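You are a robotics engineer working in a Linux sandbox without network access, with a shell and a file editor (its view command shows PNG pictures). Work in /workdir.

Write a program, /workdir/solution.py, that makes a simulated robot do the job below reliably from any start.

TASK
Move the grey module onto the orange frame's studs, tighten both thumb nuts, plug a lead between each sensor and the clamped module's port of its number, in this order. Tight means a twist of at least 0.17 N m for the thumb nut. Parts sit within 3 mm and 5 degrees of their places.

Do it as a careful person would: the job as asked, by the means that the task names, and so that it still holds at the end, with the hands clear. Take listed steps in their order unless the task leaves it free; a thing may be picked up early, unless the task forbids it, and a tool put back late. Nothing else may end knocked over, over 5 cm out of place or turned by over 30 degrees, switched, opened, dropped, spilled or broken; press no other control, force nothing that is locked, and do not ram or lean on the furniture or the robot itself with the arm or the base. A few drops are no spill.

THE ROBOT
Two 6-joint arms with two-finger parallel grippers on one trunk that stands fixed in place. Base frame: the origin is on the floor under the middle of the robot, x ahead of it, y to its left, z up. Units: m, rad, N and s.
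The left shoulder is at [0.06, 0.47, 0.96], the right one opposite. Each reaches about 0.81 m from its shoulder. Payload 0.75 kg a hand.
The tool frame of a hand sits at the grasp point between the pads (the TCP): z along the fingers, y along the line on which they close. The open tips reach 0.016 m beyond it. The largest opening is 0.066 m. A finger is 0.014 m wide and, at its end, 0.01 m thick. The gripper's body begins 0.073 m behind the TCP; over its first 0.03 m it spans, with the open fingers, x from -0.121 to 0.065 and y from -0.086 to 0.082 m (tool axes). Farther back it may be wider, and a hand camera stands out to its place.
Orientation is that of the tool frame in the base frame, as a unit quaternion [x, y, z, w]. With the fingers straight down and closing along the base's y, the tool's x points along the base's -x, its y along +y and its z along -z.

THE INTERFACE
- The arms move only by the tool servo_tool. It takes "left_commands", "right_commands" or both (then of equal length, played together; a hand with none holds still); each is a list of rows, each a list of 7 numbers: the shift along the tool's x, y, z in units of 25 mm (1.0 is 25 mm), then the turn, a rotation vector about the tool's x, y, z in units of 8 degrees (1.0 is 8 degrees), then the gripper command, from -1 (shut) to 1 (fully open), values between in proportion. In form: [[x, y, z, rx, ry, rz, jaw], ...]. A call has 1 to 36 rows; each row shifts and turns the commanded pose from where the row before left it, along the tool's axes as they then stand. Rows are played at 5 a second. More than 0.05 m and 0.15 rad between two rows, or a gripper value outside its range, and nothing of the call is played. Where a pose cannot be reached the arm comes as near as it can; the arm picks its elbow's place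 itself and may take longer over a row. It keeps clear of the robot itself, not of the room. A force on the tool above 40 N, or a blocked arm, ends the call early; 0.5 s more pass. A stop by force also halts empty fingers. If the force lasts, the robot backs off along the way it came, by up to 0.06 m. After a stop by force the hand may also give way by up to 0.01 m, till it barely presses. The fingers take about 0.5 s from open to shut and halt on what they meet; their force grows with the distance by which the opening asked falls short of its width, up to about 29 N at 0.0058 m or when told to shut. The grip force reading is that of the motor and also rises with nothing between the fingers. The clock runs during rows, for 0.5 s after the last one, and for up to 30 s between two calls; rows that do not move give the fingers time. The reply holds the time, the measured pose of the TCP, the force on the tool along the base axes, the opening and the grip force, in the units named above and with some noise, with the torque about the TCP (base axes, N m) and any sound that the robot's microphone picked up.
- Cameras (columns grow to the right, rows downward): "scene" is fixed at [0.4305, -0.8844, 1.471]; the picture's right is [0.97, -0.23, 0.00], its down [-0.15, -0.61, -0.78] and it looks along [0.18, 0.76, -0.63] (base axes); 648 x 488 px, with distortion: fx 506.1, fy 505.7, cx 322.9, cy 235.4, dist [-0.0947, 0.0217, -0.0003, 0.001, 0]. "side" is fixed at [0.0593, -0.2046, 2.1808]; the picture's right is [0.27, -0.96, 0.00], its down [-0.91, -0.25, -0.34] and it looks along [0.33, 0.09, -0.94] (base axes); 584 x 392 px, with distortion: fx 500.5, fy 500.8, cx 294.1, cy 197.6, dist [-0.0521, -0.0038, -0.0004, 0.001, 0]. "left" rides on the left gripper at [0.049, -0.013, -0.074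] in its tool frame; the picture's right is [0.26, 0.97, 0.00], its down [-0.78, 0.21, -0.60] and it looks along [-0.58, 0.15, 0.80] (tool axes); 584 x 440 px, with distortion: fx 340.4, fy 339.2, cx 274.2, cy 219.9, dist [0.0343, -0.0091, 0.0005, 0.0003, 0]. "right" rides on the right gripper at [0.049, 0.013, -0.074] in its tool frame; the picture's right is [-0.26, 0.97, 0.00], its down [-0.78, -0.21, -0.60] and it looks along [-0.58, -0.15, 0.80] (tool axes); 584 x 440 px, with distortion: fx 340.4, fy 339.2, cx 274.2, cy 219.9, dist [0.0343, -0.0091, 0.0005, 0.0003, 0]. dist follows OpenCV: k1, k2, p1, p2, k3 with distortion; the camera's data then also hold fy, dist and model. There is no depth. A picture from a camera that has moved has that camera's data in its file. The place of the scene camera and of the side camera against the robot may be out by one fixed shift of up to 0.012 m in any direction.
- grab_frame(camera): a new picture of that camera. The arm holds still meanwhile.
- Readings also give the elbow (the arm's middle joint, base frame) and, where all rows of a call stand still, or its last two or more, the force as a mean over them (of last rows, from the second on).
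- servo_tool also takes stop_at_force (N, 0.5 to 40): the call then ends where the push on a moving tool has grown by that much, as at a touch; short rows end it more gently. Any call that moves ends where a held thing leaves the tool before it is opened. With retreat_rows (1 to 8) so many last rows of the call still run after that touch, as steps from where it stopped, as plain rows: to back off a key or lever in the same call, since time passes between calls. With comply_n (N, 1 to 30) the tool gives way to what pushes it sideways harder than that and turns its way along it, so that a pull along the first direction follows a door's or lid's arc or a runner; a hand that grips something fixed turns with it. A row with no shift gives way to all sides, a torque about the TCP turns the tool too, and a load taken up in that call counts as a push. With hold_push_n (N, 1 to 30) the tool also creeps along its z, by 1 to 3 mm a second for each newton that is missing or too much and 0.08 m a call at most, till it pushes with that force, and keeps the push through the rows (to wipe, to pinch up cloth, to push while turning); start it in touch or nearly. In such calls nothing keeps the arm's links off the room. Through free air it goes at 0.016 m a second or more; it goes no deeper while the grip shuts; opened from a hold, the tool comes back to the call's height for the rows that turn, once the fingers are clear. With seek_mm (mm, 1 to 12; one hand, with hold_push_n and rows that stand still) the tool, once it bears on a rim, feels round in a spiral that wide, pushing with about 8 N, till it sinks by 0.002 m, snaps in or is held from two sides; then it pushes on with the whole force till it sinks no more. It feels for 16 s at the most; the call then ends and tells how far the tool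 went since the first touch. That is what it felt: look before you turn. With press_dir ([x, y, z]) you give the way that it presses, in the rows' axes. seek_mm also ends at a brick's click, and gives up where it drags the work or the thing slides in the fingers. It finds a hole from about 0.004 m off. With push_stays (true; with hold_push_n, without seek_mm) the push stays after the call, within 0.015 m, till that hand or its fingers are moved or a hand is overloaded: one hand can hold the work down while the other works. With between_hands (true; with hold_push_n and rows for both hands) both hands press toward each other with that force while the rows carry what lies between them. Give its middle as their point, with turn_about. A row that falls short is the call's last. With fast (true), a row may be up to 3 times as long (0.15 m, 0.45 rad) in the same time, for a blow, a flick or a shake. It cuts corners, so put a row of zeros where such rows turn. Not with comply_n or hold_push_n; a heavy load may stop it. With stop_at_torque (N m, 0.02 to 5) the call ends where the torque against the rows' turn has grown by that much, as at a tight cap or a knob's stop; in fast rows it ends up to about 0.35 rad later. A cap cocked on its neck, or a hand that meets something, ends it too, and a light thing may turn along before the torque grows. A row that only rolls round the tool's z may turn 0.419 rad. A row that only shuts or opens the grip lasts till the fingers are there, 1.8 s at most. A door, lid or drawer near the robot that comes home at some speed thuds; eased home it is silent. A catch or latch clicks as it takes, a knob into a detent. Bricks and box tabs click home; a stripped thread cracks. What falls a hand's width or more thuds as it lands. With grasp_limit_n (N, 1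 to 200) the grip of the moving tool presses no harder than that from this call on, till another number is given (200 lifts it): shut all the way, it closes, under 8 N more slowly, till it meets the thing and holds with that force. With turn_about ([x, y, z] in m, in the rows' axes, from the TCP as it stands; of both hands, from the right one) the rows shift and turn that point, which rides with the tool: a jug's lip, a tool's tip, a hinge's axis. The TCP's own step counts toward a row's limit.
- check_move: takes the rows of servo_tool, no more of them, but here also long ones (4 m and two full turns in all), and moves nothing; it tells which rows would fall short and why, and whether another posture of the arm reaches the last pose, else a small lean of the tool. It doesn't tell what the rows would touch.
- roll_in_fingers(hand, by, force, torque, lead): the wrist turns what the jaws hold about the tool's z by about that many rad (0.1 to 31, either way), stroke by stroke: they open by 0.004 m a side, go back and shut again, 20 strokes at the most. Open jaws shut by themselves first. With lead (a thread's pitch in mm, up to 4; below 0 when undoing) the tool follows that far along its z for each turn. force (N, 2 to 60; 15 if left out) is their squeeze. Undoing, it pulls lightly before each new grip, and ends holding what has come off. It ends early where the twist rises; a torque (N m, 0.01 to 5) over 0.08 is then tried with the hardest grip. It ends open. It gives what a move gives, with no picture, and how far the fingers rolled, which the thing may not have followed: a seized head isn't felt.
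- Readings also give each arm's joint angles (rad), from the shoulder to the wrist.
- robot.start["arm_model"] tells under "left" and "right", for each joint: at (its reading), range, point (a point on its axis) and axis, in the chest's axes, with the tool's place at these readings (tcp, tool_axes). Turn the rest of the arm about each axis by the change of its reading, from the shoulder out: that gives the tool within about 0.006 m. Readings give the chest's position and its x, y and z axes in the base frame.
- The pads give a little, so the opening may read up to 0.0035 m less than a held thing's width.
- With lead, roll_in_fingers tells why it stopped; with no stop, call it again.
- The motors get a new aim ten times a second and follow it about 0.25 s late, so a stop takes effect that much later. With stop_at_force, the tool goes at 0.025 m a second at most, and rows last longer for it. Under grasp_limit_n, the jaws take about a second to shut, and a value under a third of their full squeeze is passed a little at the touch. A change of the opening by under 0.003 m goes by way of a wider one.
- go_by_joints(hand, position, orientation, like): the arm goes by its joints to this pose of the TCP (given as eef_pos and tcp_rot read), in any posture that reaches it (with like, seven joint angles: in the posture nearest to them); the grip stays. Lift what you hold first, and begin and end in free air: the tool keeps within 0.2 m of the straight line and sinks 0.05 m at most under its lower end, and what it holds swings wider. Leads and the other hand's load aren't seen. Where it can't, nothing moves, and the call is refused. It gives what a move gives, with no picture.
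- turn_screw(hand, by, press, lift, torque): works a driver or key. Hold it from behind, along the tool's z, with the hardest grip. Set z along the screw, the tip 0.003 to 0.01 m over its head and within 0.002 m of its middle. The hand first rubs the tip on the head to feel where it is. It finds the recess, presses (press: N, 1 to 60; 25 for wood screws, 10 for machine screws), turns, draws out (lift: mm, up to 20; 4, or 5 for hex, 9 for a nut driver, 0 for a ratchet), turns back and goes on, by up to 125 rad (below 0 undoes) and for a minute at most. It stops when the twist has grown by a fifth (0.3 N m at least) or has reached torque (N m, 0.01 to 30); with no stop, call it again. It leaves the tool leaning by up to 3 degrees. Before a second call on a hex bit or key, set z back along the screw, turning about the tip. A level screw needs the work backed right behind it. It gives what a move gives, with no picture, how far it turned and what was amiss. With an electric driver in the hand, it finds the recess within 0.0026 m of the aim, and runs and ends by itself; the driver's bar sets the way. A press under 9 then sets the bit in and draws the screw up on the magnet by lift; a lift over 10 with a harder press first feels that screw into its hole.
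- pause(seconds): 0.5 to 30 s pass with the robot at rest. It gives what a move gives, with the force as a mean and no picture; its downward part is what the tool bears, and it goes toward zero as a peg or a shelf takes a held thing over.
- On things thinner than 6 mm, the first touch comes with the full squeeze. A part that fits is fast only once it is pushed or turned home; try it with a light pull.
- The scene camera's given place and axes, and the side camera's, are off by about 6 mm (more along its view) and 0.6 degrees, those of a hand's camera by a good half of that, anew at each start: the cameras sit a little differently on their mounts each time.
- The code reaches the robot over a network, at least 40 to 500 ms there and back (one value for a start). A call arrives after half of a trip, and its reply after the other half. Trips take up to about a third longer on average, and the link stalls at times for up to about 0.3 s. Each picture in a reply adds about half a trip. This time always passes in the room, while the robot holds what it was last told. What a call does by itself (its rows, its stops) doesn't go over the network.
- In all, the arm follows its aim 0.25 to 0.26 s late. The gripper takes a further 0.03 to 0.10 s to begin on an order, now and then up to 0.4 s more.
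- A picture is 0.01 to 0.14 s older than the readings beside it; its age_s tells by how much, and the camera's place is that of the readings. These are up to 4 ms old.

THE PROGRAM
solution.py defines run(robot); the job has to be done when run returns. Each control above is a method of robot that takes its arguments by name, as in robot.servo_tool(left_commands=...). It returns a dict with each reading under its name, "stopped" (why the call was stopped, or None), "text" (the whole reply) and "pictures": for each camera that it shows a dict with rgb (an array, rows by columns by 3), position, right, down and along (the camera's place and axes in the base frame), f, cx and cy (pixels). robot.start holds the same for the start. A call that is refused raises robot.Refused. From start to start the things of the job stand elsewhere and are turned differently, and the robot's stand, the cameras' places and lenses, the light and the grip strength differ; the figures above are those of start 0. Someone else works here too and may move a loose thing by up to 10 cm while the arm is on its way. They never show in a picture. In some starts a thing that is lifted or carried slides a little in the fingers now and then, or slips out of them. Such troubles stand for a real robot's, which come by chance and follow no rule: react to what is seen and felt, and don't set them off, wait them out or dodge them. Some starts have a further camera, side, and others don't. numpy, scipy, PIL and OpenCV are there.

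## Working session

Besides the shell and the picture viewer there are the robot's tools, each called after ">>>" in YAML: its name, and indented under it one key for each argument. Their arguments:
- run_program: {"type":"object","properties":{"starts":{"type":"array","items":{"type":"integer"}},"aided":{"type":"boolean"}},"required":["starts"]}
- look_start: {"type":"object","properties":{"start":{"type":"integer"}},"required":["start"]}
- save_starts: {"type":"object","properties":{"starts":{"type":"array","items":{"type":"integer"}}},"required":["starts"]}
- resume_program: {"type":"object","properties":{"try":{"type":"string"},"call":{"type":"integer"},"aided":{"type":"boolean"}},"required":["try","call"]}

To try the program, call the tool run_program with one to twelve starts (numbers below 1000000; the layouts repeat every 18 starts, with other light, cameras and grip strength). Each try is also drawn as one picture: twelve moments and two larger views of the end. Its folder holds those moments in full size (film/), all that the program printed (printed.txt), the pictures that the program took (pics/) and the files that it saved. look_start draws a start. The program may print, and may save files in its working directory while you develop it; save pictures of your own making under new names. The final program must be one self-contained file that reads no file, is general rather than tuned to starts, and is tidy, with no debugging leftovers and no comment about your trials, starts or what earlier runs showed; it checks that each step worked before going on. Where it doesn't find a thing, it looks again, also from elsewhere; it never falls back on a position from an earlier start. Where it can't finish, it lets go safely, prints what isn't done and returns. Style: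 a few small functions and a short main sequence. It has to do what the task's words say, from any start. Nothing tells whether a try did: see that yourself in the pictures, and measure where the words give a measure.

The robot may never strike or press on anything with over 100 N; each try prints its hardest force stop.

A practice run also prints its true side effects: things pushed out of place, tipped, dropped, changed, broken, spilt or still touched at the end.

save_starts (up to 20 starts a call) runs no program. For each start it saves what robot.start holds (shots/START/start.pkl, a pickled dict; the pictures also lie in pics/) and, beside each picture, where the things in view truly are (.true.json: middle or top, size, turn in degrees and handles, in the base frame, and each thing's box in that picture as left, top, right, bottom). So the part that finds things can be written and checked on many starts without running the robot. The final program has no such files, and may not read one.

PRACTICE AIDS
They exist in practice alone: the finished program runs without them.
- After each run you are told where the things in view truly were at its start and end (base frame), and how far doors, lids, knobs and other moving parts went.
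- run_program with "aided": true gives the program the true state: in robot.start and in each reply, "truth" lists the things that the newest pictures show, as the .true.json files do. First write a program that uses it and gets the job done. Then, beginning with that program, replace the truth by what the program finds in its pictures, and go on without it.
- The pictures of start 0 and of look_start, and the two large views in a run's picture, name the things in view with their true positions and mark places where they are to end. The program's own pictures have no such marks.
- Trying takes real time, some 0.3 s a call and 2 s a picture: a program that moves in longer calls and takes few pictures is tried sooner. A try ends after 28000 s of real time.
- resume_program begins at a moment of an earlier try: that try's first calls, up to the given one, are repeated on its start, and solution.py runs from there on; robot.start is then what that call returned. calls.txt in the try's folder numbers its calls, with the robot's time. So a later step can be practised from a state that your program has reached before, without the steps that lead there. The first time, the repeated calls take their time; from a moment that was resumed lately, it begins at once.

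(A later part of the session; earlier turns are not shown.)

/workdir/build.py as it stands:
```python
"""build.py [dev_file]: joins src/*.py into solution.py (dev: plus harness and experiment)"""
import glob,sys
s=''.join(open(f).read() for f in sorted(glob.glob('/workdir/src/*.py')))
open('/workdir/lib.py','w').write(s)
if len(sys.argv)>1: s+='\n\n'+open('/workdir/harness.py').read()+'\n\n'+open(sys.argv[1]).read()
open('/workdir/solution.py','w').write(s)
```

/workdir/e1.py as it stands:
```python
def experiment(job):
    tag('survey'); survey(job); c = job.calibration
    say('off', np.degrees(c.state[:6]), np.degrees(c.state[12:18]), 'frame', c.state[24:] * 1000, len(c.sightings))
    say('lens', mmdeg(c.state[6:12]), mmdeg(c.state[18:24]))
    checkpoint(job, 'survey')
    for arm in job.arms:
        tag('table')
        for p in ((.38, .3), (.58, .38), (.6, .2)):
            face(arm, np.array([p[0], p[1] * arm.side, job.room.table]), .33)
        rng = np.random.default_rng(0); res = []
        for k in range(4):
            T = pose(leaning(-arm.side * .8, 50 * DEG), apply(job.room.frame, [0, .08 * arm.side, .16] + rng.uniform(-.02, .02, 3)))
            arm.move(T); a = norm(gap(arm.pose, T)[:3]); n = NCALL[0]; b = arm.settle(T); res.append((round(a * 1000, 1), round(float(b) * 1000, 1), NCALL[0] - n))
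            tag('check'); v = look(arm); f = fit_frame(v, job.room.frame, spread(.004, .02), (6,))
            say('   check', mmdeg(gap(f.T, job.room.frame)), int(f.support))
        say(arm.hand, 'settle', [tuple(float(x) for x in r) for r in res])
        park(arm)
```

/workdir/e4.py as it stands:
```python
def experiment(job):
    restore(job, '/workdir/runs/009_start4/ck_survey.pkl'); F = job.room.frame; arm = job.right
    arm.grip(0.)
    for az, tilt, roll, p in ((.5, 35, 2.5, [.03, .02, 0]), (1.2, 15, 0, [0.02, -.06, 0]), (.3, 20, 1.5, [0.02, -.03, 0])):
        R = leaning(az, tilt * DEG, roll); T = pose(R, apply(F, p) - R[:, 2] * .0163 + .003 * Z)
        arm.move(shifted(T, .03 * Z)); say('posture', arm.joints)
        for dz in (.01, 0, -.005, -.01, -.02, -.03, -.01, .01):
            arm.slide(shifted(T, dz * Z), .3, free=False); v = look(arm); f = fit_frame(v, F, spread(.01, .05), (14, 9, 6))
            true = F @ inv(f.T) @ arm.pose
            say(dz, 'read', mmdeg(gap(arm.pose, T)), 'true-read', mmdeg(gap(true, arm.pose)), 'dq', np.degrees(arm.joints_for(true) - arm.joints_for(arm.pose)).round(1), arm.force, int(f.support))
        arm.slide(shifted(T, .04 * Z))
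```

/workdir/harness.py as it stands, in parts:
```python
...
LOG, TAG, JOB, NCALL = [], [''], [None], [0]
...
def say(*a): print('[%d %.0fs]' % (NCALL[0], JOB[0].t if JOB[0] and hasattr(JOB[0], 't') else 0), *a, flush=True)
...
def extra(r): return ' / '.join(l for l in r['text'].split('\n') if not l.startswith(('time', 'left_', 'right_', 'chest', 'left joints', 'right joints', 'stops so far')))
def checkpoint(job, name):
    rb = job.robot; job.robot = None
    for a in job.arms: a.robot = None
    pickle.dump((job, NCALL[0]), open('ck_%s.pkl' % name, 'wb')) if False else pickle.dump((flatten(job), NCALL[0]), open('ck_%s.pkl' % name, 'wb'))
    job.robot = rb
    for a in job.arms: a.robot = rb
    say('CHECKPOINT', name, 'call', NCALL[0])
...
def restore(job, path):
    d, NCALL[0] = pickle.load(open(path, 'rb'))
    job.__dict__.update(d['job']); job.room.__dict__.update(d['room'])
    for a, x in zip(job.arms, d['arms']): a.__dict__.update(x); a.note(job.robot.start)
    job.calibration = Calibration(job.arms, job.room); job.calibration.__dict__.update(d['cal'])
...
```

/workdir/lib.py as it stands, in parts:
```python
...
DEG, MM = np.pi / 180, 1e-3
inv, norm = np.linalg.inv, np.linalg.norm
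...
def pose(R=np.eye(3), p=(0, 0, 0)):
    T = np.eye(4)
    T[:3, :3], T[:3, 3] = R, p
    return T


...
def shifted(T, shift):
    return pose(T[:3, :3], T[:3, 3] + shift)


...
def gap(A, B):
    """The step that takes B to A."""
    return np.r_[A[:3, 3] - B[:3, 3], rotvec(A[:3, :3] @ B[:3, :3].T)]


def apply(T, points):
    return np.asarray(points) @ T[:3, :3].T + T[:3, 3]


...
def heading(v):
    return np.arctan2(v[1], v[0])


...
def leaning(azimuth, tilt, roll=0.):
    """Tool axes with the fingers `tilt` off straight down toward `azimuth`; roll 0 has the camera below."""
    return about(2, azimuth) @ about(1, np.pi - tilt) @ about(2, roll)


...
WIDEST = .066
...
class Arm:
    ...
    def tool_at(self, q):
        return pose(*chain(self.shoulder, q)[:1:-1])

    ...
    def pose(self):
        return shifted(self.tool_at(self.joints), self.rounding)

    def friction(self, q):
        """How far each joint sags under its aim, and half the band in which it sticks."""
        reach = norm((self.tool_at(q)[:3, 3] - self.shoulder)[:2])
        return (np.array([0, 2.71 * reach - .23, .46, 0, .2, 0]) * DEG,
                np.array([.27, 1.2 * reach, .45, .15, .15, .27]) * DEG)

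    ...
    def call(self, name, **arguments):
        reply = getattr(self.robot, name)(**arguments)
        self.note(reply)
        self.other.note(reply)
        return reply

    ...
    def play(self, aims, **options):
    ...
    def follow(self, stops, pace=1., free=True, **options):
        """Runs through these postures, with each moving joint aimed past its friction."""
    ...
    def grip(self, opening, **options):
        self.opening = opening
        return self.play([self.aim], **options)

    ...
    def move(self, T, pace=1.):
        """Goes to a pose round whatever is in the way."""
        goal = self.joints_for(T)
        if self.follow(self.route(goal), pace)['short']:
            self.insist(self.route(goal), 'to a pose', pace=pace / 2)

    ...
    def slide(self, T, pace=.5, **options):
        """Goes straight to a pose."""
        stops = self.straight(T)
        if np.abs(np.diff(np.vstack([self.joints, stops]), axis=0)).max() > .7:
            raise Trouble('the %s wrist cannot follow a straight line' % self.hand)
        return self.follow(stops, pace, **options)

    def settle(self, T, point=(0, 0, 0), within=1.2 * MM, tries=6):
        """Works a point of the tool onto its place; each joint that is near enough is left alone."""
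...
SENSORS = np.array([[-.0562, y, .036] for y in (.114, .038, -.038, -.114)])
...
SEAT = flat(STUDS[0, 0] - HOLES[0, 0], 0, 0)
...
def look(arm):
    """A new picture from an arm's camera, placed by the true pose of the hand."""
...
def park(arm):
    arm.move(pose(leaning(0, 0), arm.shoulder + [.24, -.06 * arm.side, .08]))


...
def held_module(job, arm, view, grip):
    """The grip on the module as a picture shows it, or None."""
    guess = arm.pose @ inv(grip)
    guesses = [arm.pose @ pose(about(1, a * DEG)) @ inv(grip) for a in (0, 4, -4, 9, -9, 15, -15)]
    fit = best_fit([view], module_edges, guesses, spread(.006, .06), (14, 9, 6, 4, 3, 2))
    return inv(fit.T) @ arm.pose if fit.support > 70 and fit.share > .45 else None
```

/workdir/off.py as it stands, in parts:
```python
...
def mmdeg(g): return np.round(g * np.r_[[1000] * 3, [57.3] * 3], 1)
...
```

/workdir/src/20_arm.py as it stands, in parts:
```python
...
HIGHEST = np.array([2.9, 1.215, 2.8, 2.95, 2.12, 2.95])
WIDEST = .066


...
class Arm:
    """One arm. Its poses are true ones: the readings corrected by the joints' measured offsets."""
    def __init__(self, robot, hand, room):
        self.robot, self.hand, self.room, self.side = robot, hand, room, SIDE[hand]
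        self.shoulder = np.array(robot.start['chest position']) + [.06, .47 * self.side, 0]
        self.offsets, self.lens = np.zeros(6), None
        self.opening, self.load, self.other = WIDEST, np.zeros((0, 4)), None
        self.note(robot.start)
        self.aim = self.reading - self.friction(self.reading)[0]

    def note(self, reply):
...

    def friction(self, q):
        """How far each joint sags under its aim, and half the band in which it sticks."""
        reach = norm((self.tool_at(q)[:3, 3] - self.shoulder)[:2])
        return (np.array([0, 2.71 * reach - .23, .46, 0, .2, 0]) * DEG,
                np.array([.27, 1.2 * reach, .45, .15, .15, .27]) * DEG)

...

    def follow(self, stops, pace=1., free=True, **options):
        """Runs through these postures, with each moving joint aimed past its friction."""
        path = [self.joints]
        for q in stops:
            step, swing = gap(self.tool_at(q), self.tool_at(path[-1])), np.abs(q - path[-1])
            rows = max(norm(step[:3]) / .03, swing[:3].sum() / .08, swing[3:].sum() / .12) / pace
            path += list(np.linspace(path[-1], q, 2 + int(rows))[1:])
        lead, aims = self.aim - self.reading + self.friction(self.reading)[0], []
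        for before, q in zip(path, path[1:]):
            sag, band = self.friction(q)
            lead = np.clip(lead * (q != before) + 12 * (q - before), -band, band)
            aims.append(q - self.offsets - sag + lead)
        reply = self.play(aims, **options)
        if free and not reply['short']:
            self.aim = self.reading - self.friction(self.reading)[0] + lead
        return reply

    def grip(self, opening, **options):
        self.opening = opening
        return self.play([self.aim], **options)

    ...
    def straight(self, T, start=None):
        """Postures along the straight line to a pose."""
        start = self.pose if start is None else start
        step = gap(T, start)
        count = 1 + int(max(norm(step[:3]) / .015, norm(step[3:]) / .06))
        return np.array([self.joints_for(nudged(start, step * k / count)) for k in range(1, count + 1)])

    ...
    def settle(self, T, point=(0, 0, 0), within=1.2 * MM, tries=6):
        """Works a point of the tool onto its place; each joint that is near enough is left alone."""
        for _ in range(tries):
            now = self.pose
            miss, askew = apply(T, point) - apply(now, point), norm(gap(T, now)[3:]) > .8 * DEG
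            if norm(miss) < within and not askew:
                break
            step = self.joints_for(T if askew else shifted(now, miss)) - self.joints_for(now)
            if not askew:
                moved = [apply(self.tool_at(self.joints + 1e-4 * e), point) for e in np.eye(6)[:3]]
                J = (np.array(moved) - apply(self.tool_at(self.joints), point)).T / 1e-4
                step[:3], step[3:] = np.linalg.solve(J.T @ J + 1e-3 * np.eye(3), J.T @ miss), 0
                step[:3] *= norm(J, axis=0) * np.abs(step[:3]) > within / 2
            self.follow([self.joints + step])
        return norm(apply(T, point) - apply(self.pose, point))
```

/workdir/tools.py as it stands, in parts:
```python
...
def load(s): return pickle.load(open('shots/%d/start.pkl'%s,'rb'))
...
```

```bash
cd /workdir
cat > e3.py <<'E'
def tr(job, name): return [np.round(np.array(t['centre']) * 1000) for t in job.truth if name in t['name']]
def experiment(job):
    restore(job, '/workdir/runs/010_start4/ck_hover.pkl'); F = job.room.frame; arm = job.left; place = F @ SEAT; NCALL[0] = 69
    arm.follow([arm.joints]); arm.aim = arm.reading - arm.friction(arm.reading)[0]
    v = look(arm.other); grip = inv(place) @ shifted(arm.pose, -.016 * Z); grip = held_module(job, arm, v, grip)
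    now = lambda: mmdeg(gap(arm.pose @ inv(grip), place))
    for off, mode in (((0, 0), 'push'), ((.002, .001), 'push'), ((.002, .001), 'seek'), ((-.002, .002), 'seek'), ((.0015, 0), 'comply'), ((0, .0015), 'push')):
        arm.settle(shifted(place @ grip, [*off, .018]), point=apply(inv(grip), [0, 0, 0]), within=.8 * MM); say(mode, 'hover', now(), arm.force, arm.width)
        if arm.width < .05: return
        down = (arm.pose[:3, :3].T @ -Z).round(4).tolist(); t = job.t
        if mode == 'seek': arm.play([arm.aim] * 2, hold_push_n=8, seek_mm=4, press_dir=down)
        if mode == 'push': arm.play([arm.aim] * 15, hold_push_n=8, press_dir=down)
        if mode == 'comply': arm.slide(shifted(place @ grip, [*off, -.01]), .25, free=False, comply_n=2)
        say('   after', now(), arm.force, 'dt', round(job.t - t, 1), arm.width)
        v = look(arm.other); g = held_module(job, arm, v, grip)
        if g is not None: say('   seen', mmdeg(gap(arm.pose @ inv(g), place)), tr(job, 'module')); grip = g
        arm.aim = arm.reading
        arm.slide(shifted(arm.pose, .025 * Z)); say('   up', now(), arm.force)
E
python3 build.py e3.py
```

```text
(no output)
```

>>> resume_program:
  try: "010_start4"
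  call: 69
  aided: true

```text
start 4: the program ran to its end; ended at 310 s after 51 calls; force stops 0; side effects: mod unit is still touched; picture: runs/015_start4/film.png
truly, at the start (base frame, m): small electronic module middle [0.314, 0.247, 0.763], turned -90.0 degrees; thumb nut middle [0.444, 0.385, 0.75], turned -88.0 degrees; thumb nut middle [0.54, 0.29, 0.75], turned -38.0 degrees; sensor lead middle [0.287, -0.363, 0.748]; lead plug middle [0.303, -0.273, 0.749], turned -22.0 degrees; lead plug middle [0.333, -0.285, 0.747], turned -37.0 degrees; sensor lead middle [0.42, -0.387, 0.743]; lead plug middle [0.396, -0.298, 0.747], turned 3.0 degrees; lead plug middle [0.437, -0.292, 0.747], turned 3.0 degrees; sensor lead middle [0.5, -0.366, 0.743]; lead plug middle [0.471, -0.275, 0.747], turned -178.0 degrees; lead plug middle [0.51, -0.271, 0.747], turned -175.0 degrees; sensor lead middle [0.574, -0.28, 0.743]; lead plug middle [0.61, -0.192, 0.747], turned 142.0 degrees; lead plug middle [0.643, -0.214, 0.747], turned 145.0 degrees
truly, at the end (base frame, m): small electronic module middle [0.495, -0.001, 0.837], turned -90.0 degrees; thumb nut middle [0.444, 0.385, 0.75], turned -88.0 degrees; thumb nut middle [0.54, 0.29, 0.75], turned -38.0 degrees; sensor lead middle [0.287, -0.363, 0.748]; lead plug middle [0.303, -0.273, 0.749], turned -22.0 degrees; lead plug middle [0.333, -0.285, 0.747], turned -37.0 degrees; sensor lead middle [0.42, -0.387, 0.743]; lead plug middle [0.396, -0.298, 0.747], turned 3.0 degrees; lead plug middle [0.437, -0.292, 0.747], turned 3.0 degrees; sensor lead middle [0.5, -0.366, 0.743]; lead plug middle [0.471, -0.275, 0.747], turned -178.0 degrees; lead plug middle [0.51, -0.271, 0.747],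 turned -175.0 degrees; sensor lead middle [0.574, -0.28, 0.743]; lead plug middle [0.61, -0.192, 0.747], turned 142.0 degrees; lead plug middle [0.643, -0.214, 0.747], turned 145.0 degrees; leaflet middle [0.784, 0.156, 0.873], turned -82.0 degrees
[76 228s] push hover [-0.1 -0.5 18.5 -0.1  0.1 -0. ] [-4.1  4.  -2.8] 0.0561
[77 231s]    after [ 4.8 -3.3 15.1 -1.  -0.8  0.4] [-1.4  0.9  7.6] dt 3.8 0.0561
[78 231s]    seen [ 4.9 -3.1 14.9  0.2 -0.9  0.3] [array([495.,  -3., 818.])]
[79 233s]    up [ 3.7 -1.  32.1  0.7 -0.8  0. ] [  1.2  -0.5 -10.2]
[82 236s] push hover [ 2.2  0.3 18.2  0.3  0.3  0.2] [-13.8  12.6  -1.2] 0.0561
[83 240s]    after [ 8.9 -3.4 15.1 -1.  -0.9  0.7] [-3.7  4.1  8.1] dt 3.7 0.0561
[84 240s]    seen [ 9.3 -2.3 14.7  0.2 -1.   0.7] [array([499.,  -2., 818.])]
[85 241s]    up [ 8.  -0.1 31.2  0.5 -0.9  0.5] [ 4.6 -3.4 -9.9]
[91 247s] seek hover [ 2.6  1.4 18.4  0.1  0.   0.1] [-1.3  0.5 -0.8] 0.0561
[92 261s] servo_tool {'hold_push_n': 8, 'seek_mm': 4, 'press_dir': [0.5346, 0.0013, 0.8451]} | the left tool went since the first touch: [-0.0018, 0.0002, -0.0064] / stopped in row 2 (left hand): it sank and bears again, or is held from two sides; the commanded pose is now the measured one
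[92 261s]    after [ 2.6  0.4  8.2 -1.2 -0.3  0.5] [-2.2  0.9  0.5] dt 14.0 0.0561
[93 261s]    seen [ 2.2 -1.2  7.7 -3.7 -0.2  0.7] [array([492.,   1., 812.])]
[94 263s]    up [ 2.6 -1.8 38.2 -3.7 -0.6  0.5] [  1.1   0.4 -10.1]
[99 268s] seek hover [-2.2  1.5 18.2 -0.  -0.   0. ] [ 3.7 -3.2 -9.3] 0.0561
[100 287s] servo_tool {'hold_push_n': 8, 'seek_mm': 4, 'press_dir': [0.4983, -0.0013, 0.867]} | the left tool went since the first touch: [0.0002, 0.0016, -0.0008]
[100 287s]    after [ 7.3 -5.8 13.9 -3.3 -3.2  0.4] [ 5.4 -4.   8.3] dt 19.4 0.0561
[101 287s]    seen [ 7.  -3.5 15.   0.3 -3.1  0.4] [array([496.,  -3., 818.])]
[102 289s]    up [ 7.5  3.7 30.   1.7 -2.4  0.7] [  0.2  -0.9 -10.3]
[108 295s] comply hover [ 1.5 -1.  18.6 -0.1  0.3  0.2] [ 1.  -0.2 -8.6] 0.0561
[109 297s]    after [ 7.2 -6.4 15.  -1.5 -1.5  0.4] [-0.7  1.8 10.8] dt 1.5 0.0561
[110 297s]    seen [ 7.2 -5.7 14.3 -0.1 -1.5  0.5] [array([497.,  -5., 818.])]
[111 299s]    up [ 3.3 -3.9 23.8  0.8 -0.8  0.1] [ 0.  -0.5 -9.8]
[117 305s] push hover [ 0.6  1.7 17.   0.  -0.1  0.4] [-1.4  1.9 -4.8] 0.0561
[118 308s]    after [ 5.4 -4.  14.9 -1.5 -1.4  0.4] [-4.4  4.4  6.4] dt 3.7 0.0561
[119 308s]    seen [ 5.4 -3.1 14.3 -0.1 -1.4  0.3] [array([495.,  -3., 818.])]
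[120 310s]    up [ 5.3 -1.6 32.6  0.4 -1.7  0.4] [ 0.3  0.6 -9.2]
[120 310s] cpu 3
```

```bash
cd /workdir; cat > e6.py <<'E'
def jac(arm, q):
    T = arm.tool_at(q); return np.array([gap(arm.tool_at(q + 1e-5 * e), T) for e in np.eye(6)]).T / 1e-5
def experiment(job):
    restore(job, '/workdir/runs/010_start4/ck_module.pkl'); F = job.room.frame; D = []
    rng = np.random.default_rng(1)
    for arm, k, tilt in ((job.left, 0, 35), (job.right, 3, 45)):
        T = pose(leaning(-arm.side * np.pi / 2, tilt * DEG), apply(F, SENSORS[k] - .012 * Z))
        arm.grip(WIDEST); arm.move(shifted(T, .05 * Z)); arm.settle(shifted(T, .04 * Z)); arm.slide(T); arm.settle(T); arm.grip(0.); say(arm.width)
        base = arm.aim.copy()
        for n in range(40):
            w = rng.normal(size=6) * [5, 5, 5, .25, .25, .25]
            aim = base + jac(arm, arm.reading).T @ w / [43, 265, 227, 78, 37, 10.4]
            r = arm.play([aim])
            if r['short']: say('short'); break
            r = arm.call('pause', seconds=1.)
            D.append(dict(hand=arm.hand, aim=arm.aim.copy(), q=arm.reading.copy(), w=np.r_[r[arm.hand + '_force'], r[arm.hand + '_wrist_torque']], J=jac(arm, arm.reading)))
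        arm.play([base]); arm.grip(WIDEST); arm.slide(shifted(arm.pose, .06 * Z)); park(arm)
        for n in range(25):
            arm.move(pose(leaning(heading(F[:3, 3] - arm.shoulder) + rng.uniform(-.3, .3), rng.uniform(.5, 1), rng.uniform(-1, 1)), F[:3, 3] + [0, .1 * arm.side, .2] + rng.uniform(-.08, .05, 3)))
            r = arm.call('pause', seconds=1.)
            D.append(dict(hand=arm.hand + 'free', aim=arm.aim.copy(), q=arm.reading.copy(), w=np.r_[r[arm.hand + '_force'], r[arm.hand + '_wrist_torque']], J=jac(arm, arm.reading)))
        park(arm)
    pickle.dump(D, open('D.pkl', 'wb'))
E
python3 build.py e6.py
```

```text
(no output)
```

>>> resume_program:
  try: "010_start4"
  call: 81
  aided: true

```text
start 4: the program ran to its end; ended at 728 s after 206 calls; force stops 0; side effects: none; picture: runs/016_start4/film.png
truly, at the start (base frame, m): small electronic module middle [0.314, 0.247, 0.763], turned -90.0 degrees; thumb nut middle [0.444, 0.385, 0.75], turned -88.0 degrees; thumb nut middle [0.54, 0.29, 0.75], turned -38.0 degrees; sensor lead middle [0.287, -0.363, 0.748]; lead plug middle [0.303, -0.273, 0.749], turned -22.0 degrees; lead plug middle [0.333, -0.285, 0.747], turned -37.0 degrees; sensor lead middle [0.42, -0.387, 0.743]; lead plug middle [0.396, -0.298, 0.747], turned 3.0 degrees; lead plug middle [0.437, -0.292, 0.747], turned 3.0 degrees; sensor lead middle [0.5, -0.366, 0.743]; lead plug middle [0.471, -0.275, 0.747], turned -178.0 degrees; lead plug middle [0.51, -0.271, 0.747], turned -175.0 degrees; sensor lead middle [0.574, -0.28, 0.743]; lead plug middle [0.61, -0.192, 0.747], turned 142.0 degrees; lead plug middle [0.643, -0.214, 0.747], turned 145.0 degrees
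truly, at the end (base frame, m): small electronic module middle [0.489, 0.0, 0.805], turned -90.0 degrees; thumb nut middle [0.444, 0.385, 0.75], turned -88.0 degrees; thumb nut middle [0.54, 0.29, 0.75], turned -38.0 degrees; sensor lead middle [0.287, -0.363, 0.748]; lead plug middle [0.303, -0.273, 0.749], turned -22.0 degrees; lead plug middle [0.333, -0.285, 0.747], turned -37.0 degrees; sensor lead middle [0.42, -0.387, 0.743]; lead plug middle [0.396, -0.298, 0.747], turned 3.0 degrees; lead plug middle [0.437, -0.292, 0.747], turned 3.0 degrees; sensor lead middle [0.5, -0.366, 0.743]; lead plug middle [0.471, -0.275, 0.747], turned -178.0 degrees; lead plug middle [0.51, -0.271, 0.747], turned -175.0 degrees; sensor lead middle [0.574, -0.28, 0.743]; lead plug middle [0.61, -0.192, 0.747], turned 142.0 degrees; lead plug middle [0.643, -0.214, 0.747], turned 145.0 degrees
[90 264s] 0.0281
[99 276s] servo_tool {} | stopped in row 2 (left hand): the arm was blocked (hand on something outside); the commanded pose is now the measured one
[99 276s] short
[166 475s] 0.0282
[231 565s] servo_tool {} | stopped in row 3 (right hand): the arm was blocked (hand on something outside); the commanded pose is now the measured one
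[231 565s] short
[287 728s] cpu 6
```

```bash
cd /workdir; cat > t9.py <<'E'
from off import *
D=pickle.load(open('runs/016_start4/D.pkl','rb'))
for h in ('left','right'):
    d=[x for x in D if x['hand']==h]; print(h,len(d))
    e=np.array([x['aim']-x['q'] for x in d]); t=np.array([-x['J'].T@x['w'] for x in d])
    for i in range(6):
        A=np.c_[e[:,i],np.ones(len(e))]; c=np.linalg.lstsq(A,t[:,i],rcond=None)[0]
        print(i,'K %.1f'%c[0],'zero at %.2f deg'%np.degrees(-c[1]/c[0]),'res %.3f'%np.std(A@c-t[:,i]),'range deg %.2f'%np.degrees(e[:,i].std()))
    print(np.degrees(e[:6])); print(t[:6])
for h in ('leftfree','rightfree'):
    d=[x for x in D if x['hand']==h]
    t=np.array([-x['J'].T@x['w'] for x in d]); print(h,'mean',t.mean(0),'sd',t.std(0),'max',np.abs(t).max(0)); print(t[:12].T)
E
python3 t9.py
```

```text
left 4
0 K 79.4 zero at 0.11 deg res 0.207 range deg 2.08
1 K 193.8 zero at -1.39 deg res 0.181 range deg 0.19
2 K 323.8 zero at -0.86 deg res 0.463 range deg 0.12
3 K 4.8 zero at 0.94 deg res 0.238 range deg 0.26
4 K 77.3 zero at -0.64 deg res 0.296 range deg 0.67
5 K 28.0 zero at -0.04 deg res 0.239 range deg 0.76
[[ 2.88 -1.7  -0.81 -0.51 -0.63 -0.96]
 [ 0.16 -1.61 -0.53 -0.36  0.29 -0.49]
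 [-2.22 -1.21 -0.49  0.17  0.84  0.05]
 [-2.1  -1.44 -0.63 -0.39  1.12 -2.01]]
[[ 3.79 -1.05  0.08  0.05 -0.18 -0.7 ]
 [ 0.16 -0.53  1.28  0.08  1.59 -0.44]
 [-3.53  0.74  2.24 -0.03  2.25  0.33]
 [-2.81 -0.44  1.97 -0.51  2.   -0.78]]
right 32
0 K 79.7 zero at -0.17 deg res 0.454 range deg 2.90
1 K 240.0 zero at -1.13 deg res 1.211 range deg 0.45
2 K 217.0 zero at -0.62 deg res 1.419 range deg 0.49
3 K 59.2 zero at -0.40 deg res 0.377 range deg 0.61
4 K 78.1 zero at -0.04 deg res 0.404 range deg 1.30
5 K 25.0 zero at 0.51 deg res 0.184 range deg 1.17
[[ 2.25 -2.13 -1.49 -0.3   0.42 -1.68]
 [-4.81 -1.21 -0.58 -0.73 -2.34  0.08]
 [ 2.94 -1.86 -0.81  0.88  1.23  1.09]
 [-1.95 -1.74 -0.99  0.69 -0.07 -0.72]
 [ 3.77 -1.   -0.38 -1.36  1.59 -1.73]
 [ 1.24 -1.49 -0.44 -0.74  1.3   1.12]]
[[ 4.15 -0.79 -0.53 -0.56  1.41 -1.15]
 [-6.69  0.21 -0.56 -0.49 -2.89 -0.06]
 [ 4.14 -4.82 -3.21  1.31  2.32  0.63]
 [-2.32 -3.67 -3.26  0.36 -0.01 -0.24]
 [ 6.11  1.46  3.63 -1.59  2.2  -1.01]
 [ 2.27 -0.28  3.01 -0.35  1.78  0.22]]
leftfree mean [ 0.12 -0.35 -0.23  0.   -0.2  -0.01] sd [0.58 1.27 1.81 0.15 0.94 0.06] max [1.74 2.71 3.43 0.31 2.44 0.19]
[[ 0.06 -0.13  0.08  0.17  0.9   0.35 -0.88  0.74 -0.35 -0.35 -0.07  0.74]
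 [ 1.12 -2.17  1.76 -1.1   0.81  0.11 -0.62 -0.35  0.11 -0.04  1.39 -2.21]
 [-0.81 -1.55  1.64  1.59 -0.97 -2.07  2.   -1.78 -1.92  2.59  1.23 -1.64]
 [-0.12 -0.12  0.21 -0.1  -0.11 -0.31 -0.21 -0.23  0.08  0.31  0.06  0.22]
 [-0.57 -0.34 -0.13  0.42 -0.66 -1.08  0.92 -0.93 -1.12  1.11  0.33 -0.49]
 [ 0.   -0.01  0.01 -0.01  0.   -0.05 -0.04 -0.19 -0.03  0.04 -0.03  0.04]]
rightfree mean [-0.   -0.31 -0.38  0.02 -0.23  0.03] sd [0.53 0.9  2.11 0.14 1.13 0.05] max [0.98 2.51 2.91 0.31 1.75 0.13]
[[ 0.72  0.35 -0.09  0.66  0.73 -0.67  0.13 -0.41 -0.98 -0.22 -0.15 -0.47]
 [ 1.04 -0.84 -0.9   1.3   0.32 -2.51 -0.03  1.42 -0.58 -0.49 -0.77 -0.49]
 [ 0.84 -2.89  2.08  1.32 -1.73 -1.84  2.54  1.62 -2.87  1.31 -2.91 -2.71]
 [-0.08  0.13  0.04 -0.23  0.02 -0.16 -0.03 -0.05 -0.07 -0.24  0.16  0.27]
 [ 0.2  -1.67  1.2   0.01 -1.03 -0.39  1.75  0.56 -1.54  0.93 -1.68 -1.69]
 [ 0.03  0.05  0.11 -0.03  0.   -0.04  0.13 -0.03  0.09 -0.02  0.07 -0.02]]
```

```bash
cd /workdir; cat > t9.py <<'E'
from off import *
from scipy.optimize import least_squares
D=pickle.load(open('runs/016_start4/D.pkl','rb'))
d=[x for x in D if x['hand']=='right']
e=np.array([x['aim']-x['q'] for x in d]); w=np.array([x['w'] for x in d]); J=np.mean([x['J'] for x in d],0)
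de,dw=np.diff(e,axis=0),np.diff(w,axis=0)
t=-dw@J
M=np.linalg.lstsq(de,t,rcond=None)[0].T; print('tau vs e (full)'); print(M.round(0)); print('res',(t-de@M.T).std(0))
q=np.array([x['q'] for x in d]); print('q sd deg',np.degrees(q.std(0)))
print('w sd',w.std(0))
for h in ('leftfree','rightfree'):
    d=[x for x in D if x['hand']==h]; w=np.array([x['w'] for x in d]); print(w.std(0))
    t=np.array([-x['J'].T@x['w'] for x in d]); print(np.corrcoef(t.T).round(1))
    e=np.array([x['aim']-x['q'] for x in d])
E
python3 t9.py
```

```text
tau vs e (full)
[[  81.   35.  -53.  -25.    0.    6.]
 [  19.   82.   79.  -69.  -59.   13.]
 [  -4.  100.   24. -133.   39.   37.]
 [   1.   -4.  -21.   40.   -1.   14.]
 [   8.   15.  -11.    9.   64.    5.]
 [  -0.   -2.   18.   13.   -0.   24.]]
res [0.59 1.23 0.88 0.18 0.35 0.12]
q sd deg [0.05 0.06 0.09 0.31 0.14 0.96]
w sd [6.84 6.42 4.83 0.34 0.69 0.65]
[4.78 5.   2.58 0.07 0.09 0.07]
[[ 1.  -0.3 -0.2  0.  -0.1  0.1]
 [-0.3  1.   0.3 -0.1  0.  -0.3]
 [-0.2  0.3  1.   0.1  0.9 -0.2]
 [ 0.  -0.1  0.1  1.   0.1  0.6]
 [-0.1  0.   0.9  0.1  1.  -0.1]
 [ 0.1 -0.3 -0.2  0.6 -0.1  1. ]]
[5.87 5.   1.99 0.06 0.08 0.06]
[[ 1.   0.4  0.3 -0.3  0.3  0. ]
 [ 0.4  1.   0.2 -0.1  0.1 -0.1]
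 [ 0.3  0.2  1.  -0.7  1.  -0.1]
 [-0.3 -0.1 -0.7  1.  -0.6  0.3]
 [ 0.3  0.1  1.  -0.6  1.  -0.1]
 [ 0.  -0.1 -0.1  0.3 -0.1  1. ]]
```

```bash
cd /workdir; cat > t9.py <<'E'
from off import *
D=pickle.load(open('runs/016_start4/D.pkl','rb'))
d=[x for x in D if x['hand']=='right']
e=np.array([x['aim']-x['q'] for x in d]); t=np.array([-x['J'].T@x['w'] for x in d])
K=np.array([80,240,220,55,70,25.])
r=np.degrees(t/K-e); print((r-r.mean(0)).T.round(1)); print(np.degrees(e[:,0]).round(1))
E
python3 t9.py; grep -n "noise\|jitter\|random" t[1-7].py e1.py e4.py dev.py | head
```

```text
[[ 0.5 -0.2 -0.2  0.1  0.4  0.2  0.   0.1 -0.3 -0.3  0.   0.   0.5 -0.4 -0.4  0.5 -0.4  0.3 -0.1 -0.1  0.6 -0.3 -0.5 -0.1  0.3  0.2 -0.2  0.6 -0.2 -0.5 -0.1 -0. ]
 [ 0.8  0.1 -0.4 -0.3  0.2  0.3  0.1  0.1 -0.1  0.2  0.6 -0.2  0.3  0.2  0.4  0.1 -0.4 -0.1 -0.1 -0.1  0.  -0.4 -0.4 -0.2  0.  -0.1  0.2 -0.2  0.  -0.1 -0.2 -0.2]
 [ 0.7 -0.2 -0.6 -0.5  0.7  0.6  0.5  0.5  0.1 -0.4  0.1  0.1  0.4 -0.1  0.1 -0.3  0.2  0.1  0.   0.1  0.3 -0.1 -0.7 -0.4 -0.4  0.  -0.3  0.2 -0.1 -0.1 -0.3 -0.1]
 [-0.7 -0.2  0.1 -0.7 -0.7 -0.  -0.4 -0.1 -0.2 -0.7  0.1 -0.1  0.6  0.  -0.  -0.   0.1  0.5  0.3  0.6  0.6  0.7 -0.   0.1 -0.1  0.2 -0.6 -0.2  0.3  0.5 -0.1  0.2]
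 [ 0.7 -0.1  0.6 -0.   0.1  0.1 -0.3  0.   0.1 -0.8 -0.3 -0.3 -0.3 -0.2  0.1 -0.3  0.7  0.2 -0.1  0.1 -0.3 -0.6  0.2  0.2 -0.2  0.6 -0.1  0.7 -0.4  0.2 -0.2 -0.1]
 [-0.4  0.3  0.9  0.7 -0.1 -0.1  0.4  0.   0.   0.2  0.5 -0.5 -0.4 -0.3 -0.3 -0.7 -0.2 -0.5 -0.6 -0.9 -0.2 -0.2  0.5  0.5  0.4  0.4  0.   0.4 -0.2 -0.2  0.2  0.3]]
[ 2.3 -4.8  2.9 -1.9  3.8  1.2 -2.5  2.   4.1 -3.5 -1.6 -5.8  0.3  2.2  1.8 -3.4  0.1 -3.1 -1.9  1.4 -5.5 -0.9  3.5  2.8  1.   2.7 -1.7  3.9 -2.7 -1.7 -2.7  2.6]
e1.py:10:        rng = np.random.default_rng(0); res = []
```

```bash
cd /workdir
python3 - <<'E'
import re
s=open('src/20_arm.py').read()
s=s.replace("WIDEST = .066\n","STIFFNESS = np.array([80., 240, 220, 55, 70, 25])\nWIDEST = .066\n")
s=s.replace("        self.offsets, self.lens = np.zeros(6), None\n","        self.offsets, self.strain, self.lens = np.zeros(6), np.zeros(6), None\n")
s=s.replace('''    def friction(self, q):''','''    def jacobian(self, point=(0, 0, 0)):
        """How a point of the tool shifts, and the tool turns, with each joint."""
        at = pose(p=point)
        return np.array([gap(self.tool_at(self.joints + 1e-5 * e) @ at, self.tool_at(self.joints) @ at)
                         for e in np.eye(6)]).T / 1e-5

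    def friction(self, q):''')
a=s.index("    def follow(self"); b=s.index("    def grip(self")
s=s[:a]+'''    def follow(self, stops, pace=1., free=True, strain=np.zeros(6), **options):
        """Runs through these postures, with each moving joint aimed past its friction and by `strain` beyond."""
        path = [self.joints]
        for q in stops:
            step, swing = gap(self.tool_at(q), self.tool_at(path[-1])), np.abs(q - path[-1])
            rows = max(norm(step[:3]) / .03, swing[:3].sum() / .08, swing[3:].sum() / .12) / pace
            path += list(np.linspace(path[-1], q, 2 + int(rows))[1:])
        lead, aims = self.aim - self.strain - self.reading + self.friction(self.reading)[0], []
        for before, q, extra in zip(path, path[1:], np.linspace(self.strain, strain, len(path))[1:]):
            sag, band = self.friction(q)
            lead = np.clip(lead * (q != before) + 12 * (q - before), -band, band)
            aims.append(q - self.offsets - sag + lead + extra)
        self.strain = strain
        reply = self.play(aims, **options)
        if free and not reply['short']:
            self.aim = self.reading - self.friction(self.reading)[0] + lead
        return reply

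'''+s[b:]
s=s.replace("                self.aim = self.reading\n                break","                self.aim, self.strain = self.reading, np.zeros(6)\n                break")
s=s.replace('''                moved = [apply(self.tool_at(self.joints + 1e-4 * e), point) for e in np.eye(6)[:3]]
                J = (np.array(moved) - apply(self.tool_at(self.joints), point)).T / 1e-4
''','''                J = self.jacobian(point)[:3, :3]
''')
s+='''
    def press(self, T, point, force, torque=(0, 0, 0), pace=.25, **options):
        """Aims at a pose in contact, the soft joints strained so that a point of the tool bears on with this force."""
        strain = self.jacobian(point).T @ np.r_[force, torque] / STIFFNESS
        return self.follow(self.straight(T), pace, False, strain, **options)
'''
open('src/20_arm.py','w').write(s)
h=open('harness.py').read()
h=h.replace("def checkpoint(","def tr(job, name): return [np.round(np.array(t['centre']) * 1000) for t in job.truth if name in t['name']]\ndef checkpoint(")
open('harness.py','w').write(h)
E
cat > e3.py <<'E'
def experiment(job):
    restore(job, '/workdir/runs/010_start4/ck_hover.pkl'); F = job.room.frame; arm = job.left; place = F @ SEAT; NCALL[0] = 69
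    arm.follow([arm.joints]); arm.aim = arm.reading - arm.friction(arm.reading)[0]
    v = look(arm.other); grip = inv(place) @ shifted(arm.pose, -.016 * Z); grip = held_module(job, arm, v, grip)
    now = lambda: mmdeg(gap(arm.pose @ inv(grip), place))
    for off in ((0, 0), (.001, 0), (0, .001), (-.001, 0), (0, -.001), (.002, 0), (0, .002), (-.002, 0), (0, -.002), (0, 0)):
        P = apply(inv(grip), [0, 0, 0])
        arm.settle(shifted(place @ grip, [*off, .017]), point=P, within=.7 * MM); say(off, 'hover', now(), arm.width)
        if arm.width < .05: return
        for f in (0, 2, 5, 8, 8, 8):
            z = now()[2] * MM
            arm.press(shifted(place @ grip, [*off, max(z - .003, 0)]), P, -f * Z); say('    ', f, now())
            if now()[2] < 3: break
        v = look(arm.other); g = held_module(job, arm, v, grip)
        if g is not None: say('   seen', mmdeg(gap(arm.pose @ inv(g), place)), tr(job, 'module')); grip = g
        arm.press(arm.pose, P, 0 * Z)
        arm.slide(shifted(arm.pose, .025 * Z))
E
python3 build.py e3.py
```

```text
(no output)
```

>>> resume_program:
  try: "010_start4"
  call: 69
  aided: true

```text
start 4: the program ran to its end; ended at 349 s after 135 calls; force stops 0; side effects: mod unit is still touched; picture: runs/017_start4/film.png
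truly, at the start (base frame, m): small electronic module middle [0.314, 0.247, 0.763], turned -90.0 degrees; thumb nut middle [0.444, 0.385, 0.75], turned -88.0 degrees; thumb nut middle [0.54, 0.29, 0.75], turned -38.0 degrees; sensor lead middle [0.287, -0.363, 0.748]; lead plug middle [0.303, -0.273, 0.749], turned -22.0 degrees; lead plug middle [0.333, -0.285, 0.747], turned -37.0 degrees; sensor lead middle [0.42, -0.387, 0.743]; lead plug middle [0.396, -0.298, 0.747], turned 3.0 degrees; lead plug middle [0.437, -0.292, 0.747], turned 3.0 degrees; sensor lead middle [0.5, -0.366, 0.743]; lead plug middle [0.471, -0.275, 0.747], turned -178.0 degrees; lead plug middle [0.51, -0.271, 0.747], turned -175.0 degrees; sensor lead middle [0.574, -0.28, 0.743]; lead plug middle [0.61, -0.192, 0.747], turned 142.0 degrees; lead plug middle [0.643, -0.214, 0.747], turned 145.0 degrees
truly, at the end (base frame, m): small electronic module middle [0.49, 0.001, 0.829], turned -90.0 degrees; thumb nut middle [0.444, 0.385, 0.75], turned -88.0 degrees; thumb nut middle [0.54, 0.29, 0.75], turned -38.0 degrees; sensor lead middle [0.287, -0.363, 0.748]; lead plug middle [0.303, -0.273, 0.749], turned -22.0 degrees; lead plug middle [0.333, -0.285, 0.747], turned -37.0 degrees; sensor lead middle [0.42, -0.387, 0.743]; lead plug middle [0.396, -0.298, 0.747], turned 3.0 degrees; lead plug middle [0.437, -0.292, 0.747], turned 3.0 degrees; sensor lead middle [0.5, -0.366, 0.743]; lead plug middle [0.471, -0.275, 0.747], turned -178.0 degrees; lead plug middle [0.51, -0.271, 0.747], turned -175.0 degrees; sensor lead middle [0.574, -0.28, 0.743]; lead plug middle [0.61, -0.192, 0.747], turned 142.0 degrees; lead plug middle [0.643, -0.214, 0.747], turned 145.0 degrees; leaflet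 middle [0.784, 0.156, 0.873], turned -82.0 degrees
.5  0.2  1.7  0.1 -0.3  0.1]
[121 269s]    seen [-0.5  0.5  1.5 -0.1 -0.2 -0. ] [array([489.,   1., 805.])]
[129 278s] (0, -0.001) hover [-0.4 -0.5 15.   0.4 -0.2 -0.2] 0.0561
[130 279s]      0 [-0.3  0.2 10.4  0.3 -0.2  0.1]
[131 280s]      2 [-0.6  0.5  8.7  0.1  0.  -0.1]
[132 280s]      5 [ 0.7 -0.1  5.3  0.1 -0.2 -0.1]
[133 282s]      8 [-0.2  0.4  1.4  0.3  0.3  0. ]
[134 282s]    seen [-0.3  0.1  1.5 -0.   0.2  0. ] [array([490.,   0., 805.])]
[142 290s] (0.002, 0) hover [ 0.8 -0.2 17.9 -0.1 -0.2 -0.2] 0.0561
[143 291s]      0 [ 2.6  1.2 18.2 -0.1 -0.1  0.1]
[144 292s]      2 [ 2.4  1.9 15.2  0.2 -0.1  0.1]
[145 293s]      5 [ 3.2  0.2 14.5 -0.2 -0.4  0. ]
[146 294s]      8 [ 3.2  0.3 14.5 -0.2 -0.4  0. ]
[147 295s]      8 [ 3.2  0.3 14.5 -0.2 -0.4  0. ]
[148 296s]      8 [ 3.2  0.3 14.5 -0.2 -0.4  0. ]
[149 296s]    seen [ 3.2  0.1 14.2 -0.2 -0.2 -0.2] [array([493.,   0., 818.])]
[157 304s] (0, 0.002) hover [-1.8  1.8 15.7  0.1  0.3 -0.3] 0.0561
[158 305s]      0 [-0.3  0.3 11.3 -0.3 -0.3  0. ]
[159 306s]      2 [-0.5  0.2  8.8 -0.3 -0.3 -0.1]
[160 307s]      5 [-0.7  0.2  3.8 -0.1 -0.2 -0.2]
[161 308s]      8 [-0.6  0.3  1.2 -0.1 -0.3 -0.2]
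[162 308s]    seen [-0.5  0.4  1.3 -0.1 -0.3 -0.2] [array([489.,   1., 805.])]
[170 316s] (-0.002, 0) hover [-1.6  2.  14.5  0.1 -0.1  0. ] 0.0561
[171 317s]      0 [-2.1 -3.1 18.5 -0.4 -0.2  0.2]
[172 318s]      2 [-2.9 -1.2 17.  -0.   0.1 -0.2]
[173 319s]      5 [-2.5 -0.2 14.4  0.2 -0.1 -0.1]
[174 320s]      8 [-2.3 -0.3 14.1  0.1 -0.  -0. ]
[175 321s]      8 [-2.3 -0.4 14.1  0.1 -0.  -0. ]
[176 322s]      8 [-2.3 -0.4 14.1  0.1 -0.1 -0.1]
[177 322s]    seen [-2.2 -0.4 14.3 -0.1 -0.  -0.1] [array([488.,   0., 818.])]
[182 328s] (0, -0.002) hover [-0.4 -1.9 17.   0.2  0.1 -0.2] 0.0561
[183 329s]      0 [ 1.2 -2.  15.9  0.  -0.1 -0.1]
[184 330s]      2 [-0.3 -3.  15.7  0.  -0.1 -0.2]
[185 331s]      5 [-0.4 -2.7 14.3 -0.2 -0.3 -0.3]
[186 332s]      8 [ 0.  -2.8 14.4 -0.2 -0.4 -0.1]
[187 333s]      8 [-0.  -2.8 14.4 -0.2 -0.3 -0.2]
[188 334s]      8 [-0.  -2.8 14.4 -0.2 -0.3 -0.2]
[189 334s]    seen [ 0.  -2.8 14.2 -0.1 -0.4 -0.2] [array([490.,  -3., 818.])]
[197 342s] (0, 0) hover [-0.2 -0.5 15.6  0.3  0.2 -0.2] 0.0561
[198 343s]      0 [ 0.7 -0.5 12.7 -0.1 -0.1 -0. ]
[199 344s]      2 [ 0.4  0.1 11.7 -0.1 -0.2 -0. ]
[200 345s]      5 [-0.6  0.3  3.9  0.   0.3 -0.1]
[201 346s]      8 [-0.1  0.7  1.1  0.2  0.  -0.2]
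[202 346s]    seen [-0.2  0.2  1.4 -0.   0.1 -0.2] [array([490.,   1., 805.])]
[204 349s] cpu 4
```

```bash
cd /workdir
cat > e6.py <<'E'
def experiment(job):
    restore(job, '/workdir/runs/010_start4/ck_module.pkl'); F = job.room.frame; D = []
    arm, k, tilt = job.right, 3, 45
    T = pose(leaning(-arm.side * np.pi / 2, tilt * DEG), apply(F, SENSORS[k] - .012 * Z))
    arm.grip(WIDEST); arm.move(shifted(T, .05 * Z)); arm.settle(shifted(T, .04 * Z)); arm.slide(T); arm.settle(T); arm.grip(0.); say(arm.width)
    base = arm.tool_at(arm.aim); J = arm.jacobian()
    for step, n, still in ((0, 1, 0), (.05, 1, 0), (.5, 1, 0), (2, 1, 0), (10, 1, 0), (2, 6, 0), (2, 1, 5), (0, 1, 0)):
        W = []
        for rep in range(10):
            rows = [[step / 25 / n, 0, 0, 0, 0, 0, -1]] * n + [[-step / 25 / n, 0, 0, 0, 0, 0, -1]] * n + [[0, 0, 0, 0, 0, 0, -1]] * still
            arm.call('servo_tool', right_commands=rows)
            r = arm.call('pause', seconds=1.)
            W.append(np.degrees(-J.T @ np.r_[r['right_force'], r['right_wrist_torque']] / STIFFNESS + arm.reading))
        W = np.array(W); say(step, n, still, 'sd', W.std(0), 'mean', W.mean(0)); print((W - W.mean(0)).T[:2].round(2))
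    arm.grip(WIDEST)
E
python3 build.py e6.py
```

```text
(no output)
```

>>> resume_program:
  try: "010_start4"
  call: 81
  aided: true

```text
start 4: the program ran to its end; ended at 524 s after 170 calls; force stops 0; side effects: none; picture: runs/018_start4/film.png
truly, at the start (base frame, m): small electronic module middle [0.314, 0.247, 0.763], turned -90.0 degrees; thumb nut middle [0.444, 0.385, 0.75], turned -88.0 degrees; thumb nut middle [0.54, 0.29, 0.75], turned -38.0 degrees; sensor lead middle [0.287, -0.363, 0.748]; lead plug middle [0.303, -0.273, 0.749], turned -22.0 degrees; lead plug middle [0.333, -0.285, 0.747], turned -37.0 degrees; sensor lead middle [0.42, -0.387, 0.743]; lead plug middle [0.396, -0.298, 0.747], turned 3.0 degrees; lead plug middle [0.437, -0.292, 0.747], turned 3.0 degrees; sensor lead middle [0.5, -0.366, 0.743]; lead plug middle [0.471, -0.275, 0.747], turned -178.0 degrees; lead plug middle [0.51, -0.271, 0.747], turned -175.0 degrees; sensor lead middle [0.574, -0.28, 0.743]; lead plug middle [0.61, -0.192, 0.747], turned 142.0 degrees; lead plug middle [0.643, -0.214, 0.747], turned 145.0 degrees
truly, at the end (base frame, m): small electronic module middle [0.489, 0.0, 0.805], turned -90.0 degrees; thumb nut middle [0.444, 0.385, 0.75], turned -88.0 degrees; thumb nut middle [0.54, 0.29, 0.75], turned -38.0 degrees; sensor lead middle [0.287, -0.363, 0.748]; lead plug middle [0.303, -0.273, 0.749], turned -22.0 degrees; lead plug middle [0.333, -0.285, 0.747], turned -37.0 degrees; sensor lead middle [0.42, -0.387, 0.743]; lead plug middle [0.396, -0.298, 0.747], turned 3.0 degrees; lead plug middle [0.437, -0.292, 0.747], turned 3.0 degrees; sensor lead middle [0.5, -0.366, 0.743]; lead plug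 middle [0.471, -0.275, 0.747], turned -178.0 degrees; lead plug middle [0.51, -0.271, 0.747], turned -175.0 degrees; sensor lead middle [0.574, -0.28, 0.743]; lead plug middle [0.61, -0.192, 0.747], turned 142.0 degrees; lead plug middle [0.643, -0.214, 0.747], turned 145.0 degrees
[90 265s] 0.0281
[110 293s] 0 1 0 sd [0.16 0.06 0.05 0.08 0.11 0.06] mean [  32.16   32.87  108.01   76.17   39.53 -122.14]
[[ 0.2   0.25 -0.07  0.04  0.12 -0.1  -0.29 -0.   -0.17  0.03]
 [ 0.15  0.04  0.02 -0.11 -0.01  0.02 -0.   -0.07 -0.04  0.01]]
[130 322s] 0.05 1 0 sd [0.15 0.09 0.1  0.16 0.07 0.06] mean [  32.2    32.94  108.22   76.16   39.46 -122.19]
[[-0.32 -0.07 -0.21  0.06  0.09 -0.05  0.18  0.14  0.04  0.13]
 [-0.17  0.12  0.02  0.04  0.06  0.01  0.04  0.05 -0.14 -0.02]]
[150 350s] 0.5 1 0 sd [0.2  0.06 0.16 0.08 0.1  0.08] mean [  32.12   32.91  108.11   76.35   39.46 -122.26]
[[ 0.01 -0.19 -0.14 -0.34  0.01  0.13  0.43 -0.02  0.18 -0.08]
 [ 0.01 -0.03 -0.06 -0.01  0.   -0.09  0.12  0.07  0.03 -0.04]]
[170 379s] 2 1 0 sd [0.16 0.06 0.16 0.12 0.12 0.12] mean [  32.25   32.98  107.99   76.37   39.45 -122.34]
[[-0.07 -0.27 -0.08 -0.04  0.06  0.29  0.21  0.11 -0.14 -0.06]
 [-0.08  0.09 -0.    0.04 -0.01 -0.06 -0.05 -0.01  0.11 -0.01]]
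[190 408s] 10 1 0 sd [0.24 0.06 0.15 0.11 0.1  0.05] mean [  31.86   33.07  108.17   76.54   39.36 -122.37]
[[-0.49  0.04  0.05  0.11 -0.11 -0.23  0.34 -0.19  0.34  0.12]
 [ 0.12  0.05 -0.04 -0.03  0.08 -0.1   0.01 -0.02 -0.03 -0.04]]
[210 456s] 2 6 0 sd [0.21 0.05 0.15 0.14 0.09 0.12] mean [  32.08   33.04  108.03   76.37   39.42 -122.23]
[[-0.3  -0.22  0.03 -0.38  0.1   0.06  0.13  0.18  0.3   0.12]
 [ 0.05 -0.05  0.02  0.05 -0.1   0.    0.08 -0.04 -0.01  0.  ]]
[230 494s] 2 1 5 sd [0.19 0.02 0.15 0.08 0.1  0.08] mean [  32.32   33.09  108.04   76.36   39.47 -122.3 ]
[[-0.17 -0.22 -0.06  0.09  0.16  0.12 -0.13  0.29 -0.27  0.2 ]
 [-0.01  0.   -0.01  0.02  0.01  0.01 -0.02 -0.03  0.01  0.02]]
[250 523s] 0 1 0 sd [0.21 0.03 0.03 0.05 0.07 0.05] mean [  32.28   33.04  108.26   76.33   39.5  -122.31]
[[ 0.18  0.   -0.05 -0.07  0.15 -0.51  0.16 -0.15 -0.    0.28]
 [ 0.   -0.   -0.01  0.03 -0.   -0.03  0.04 -0.05 -0.01  0.05]]
[251 524s] cpu 1
```

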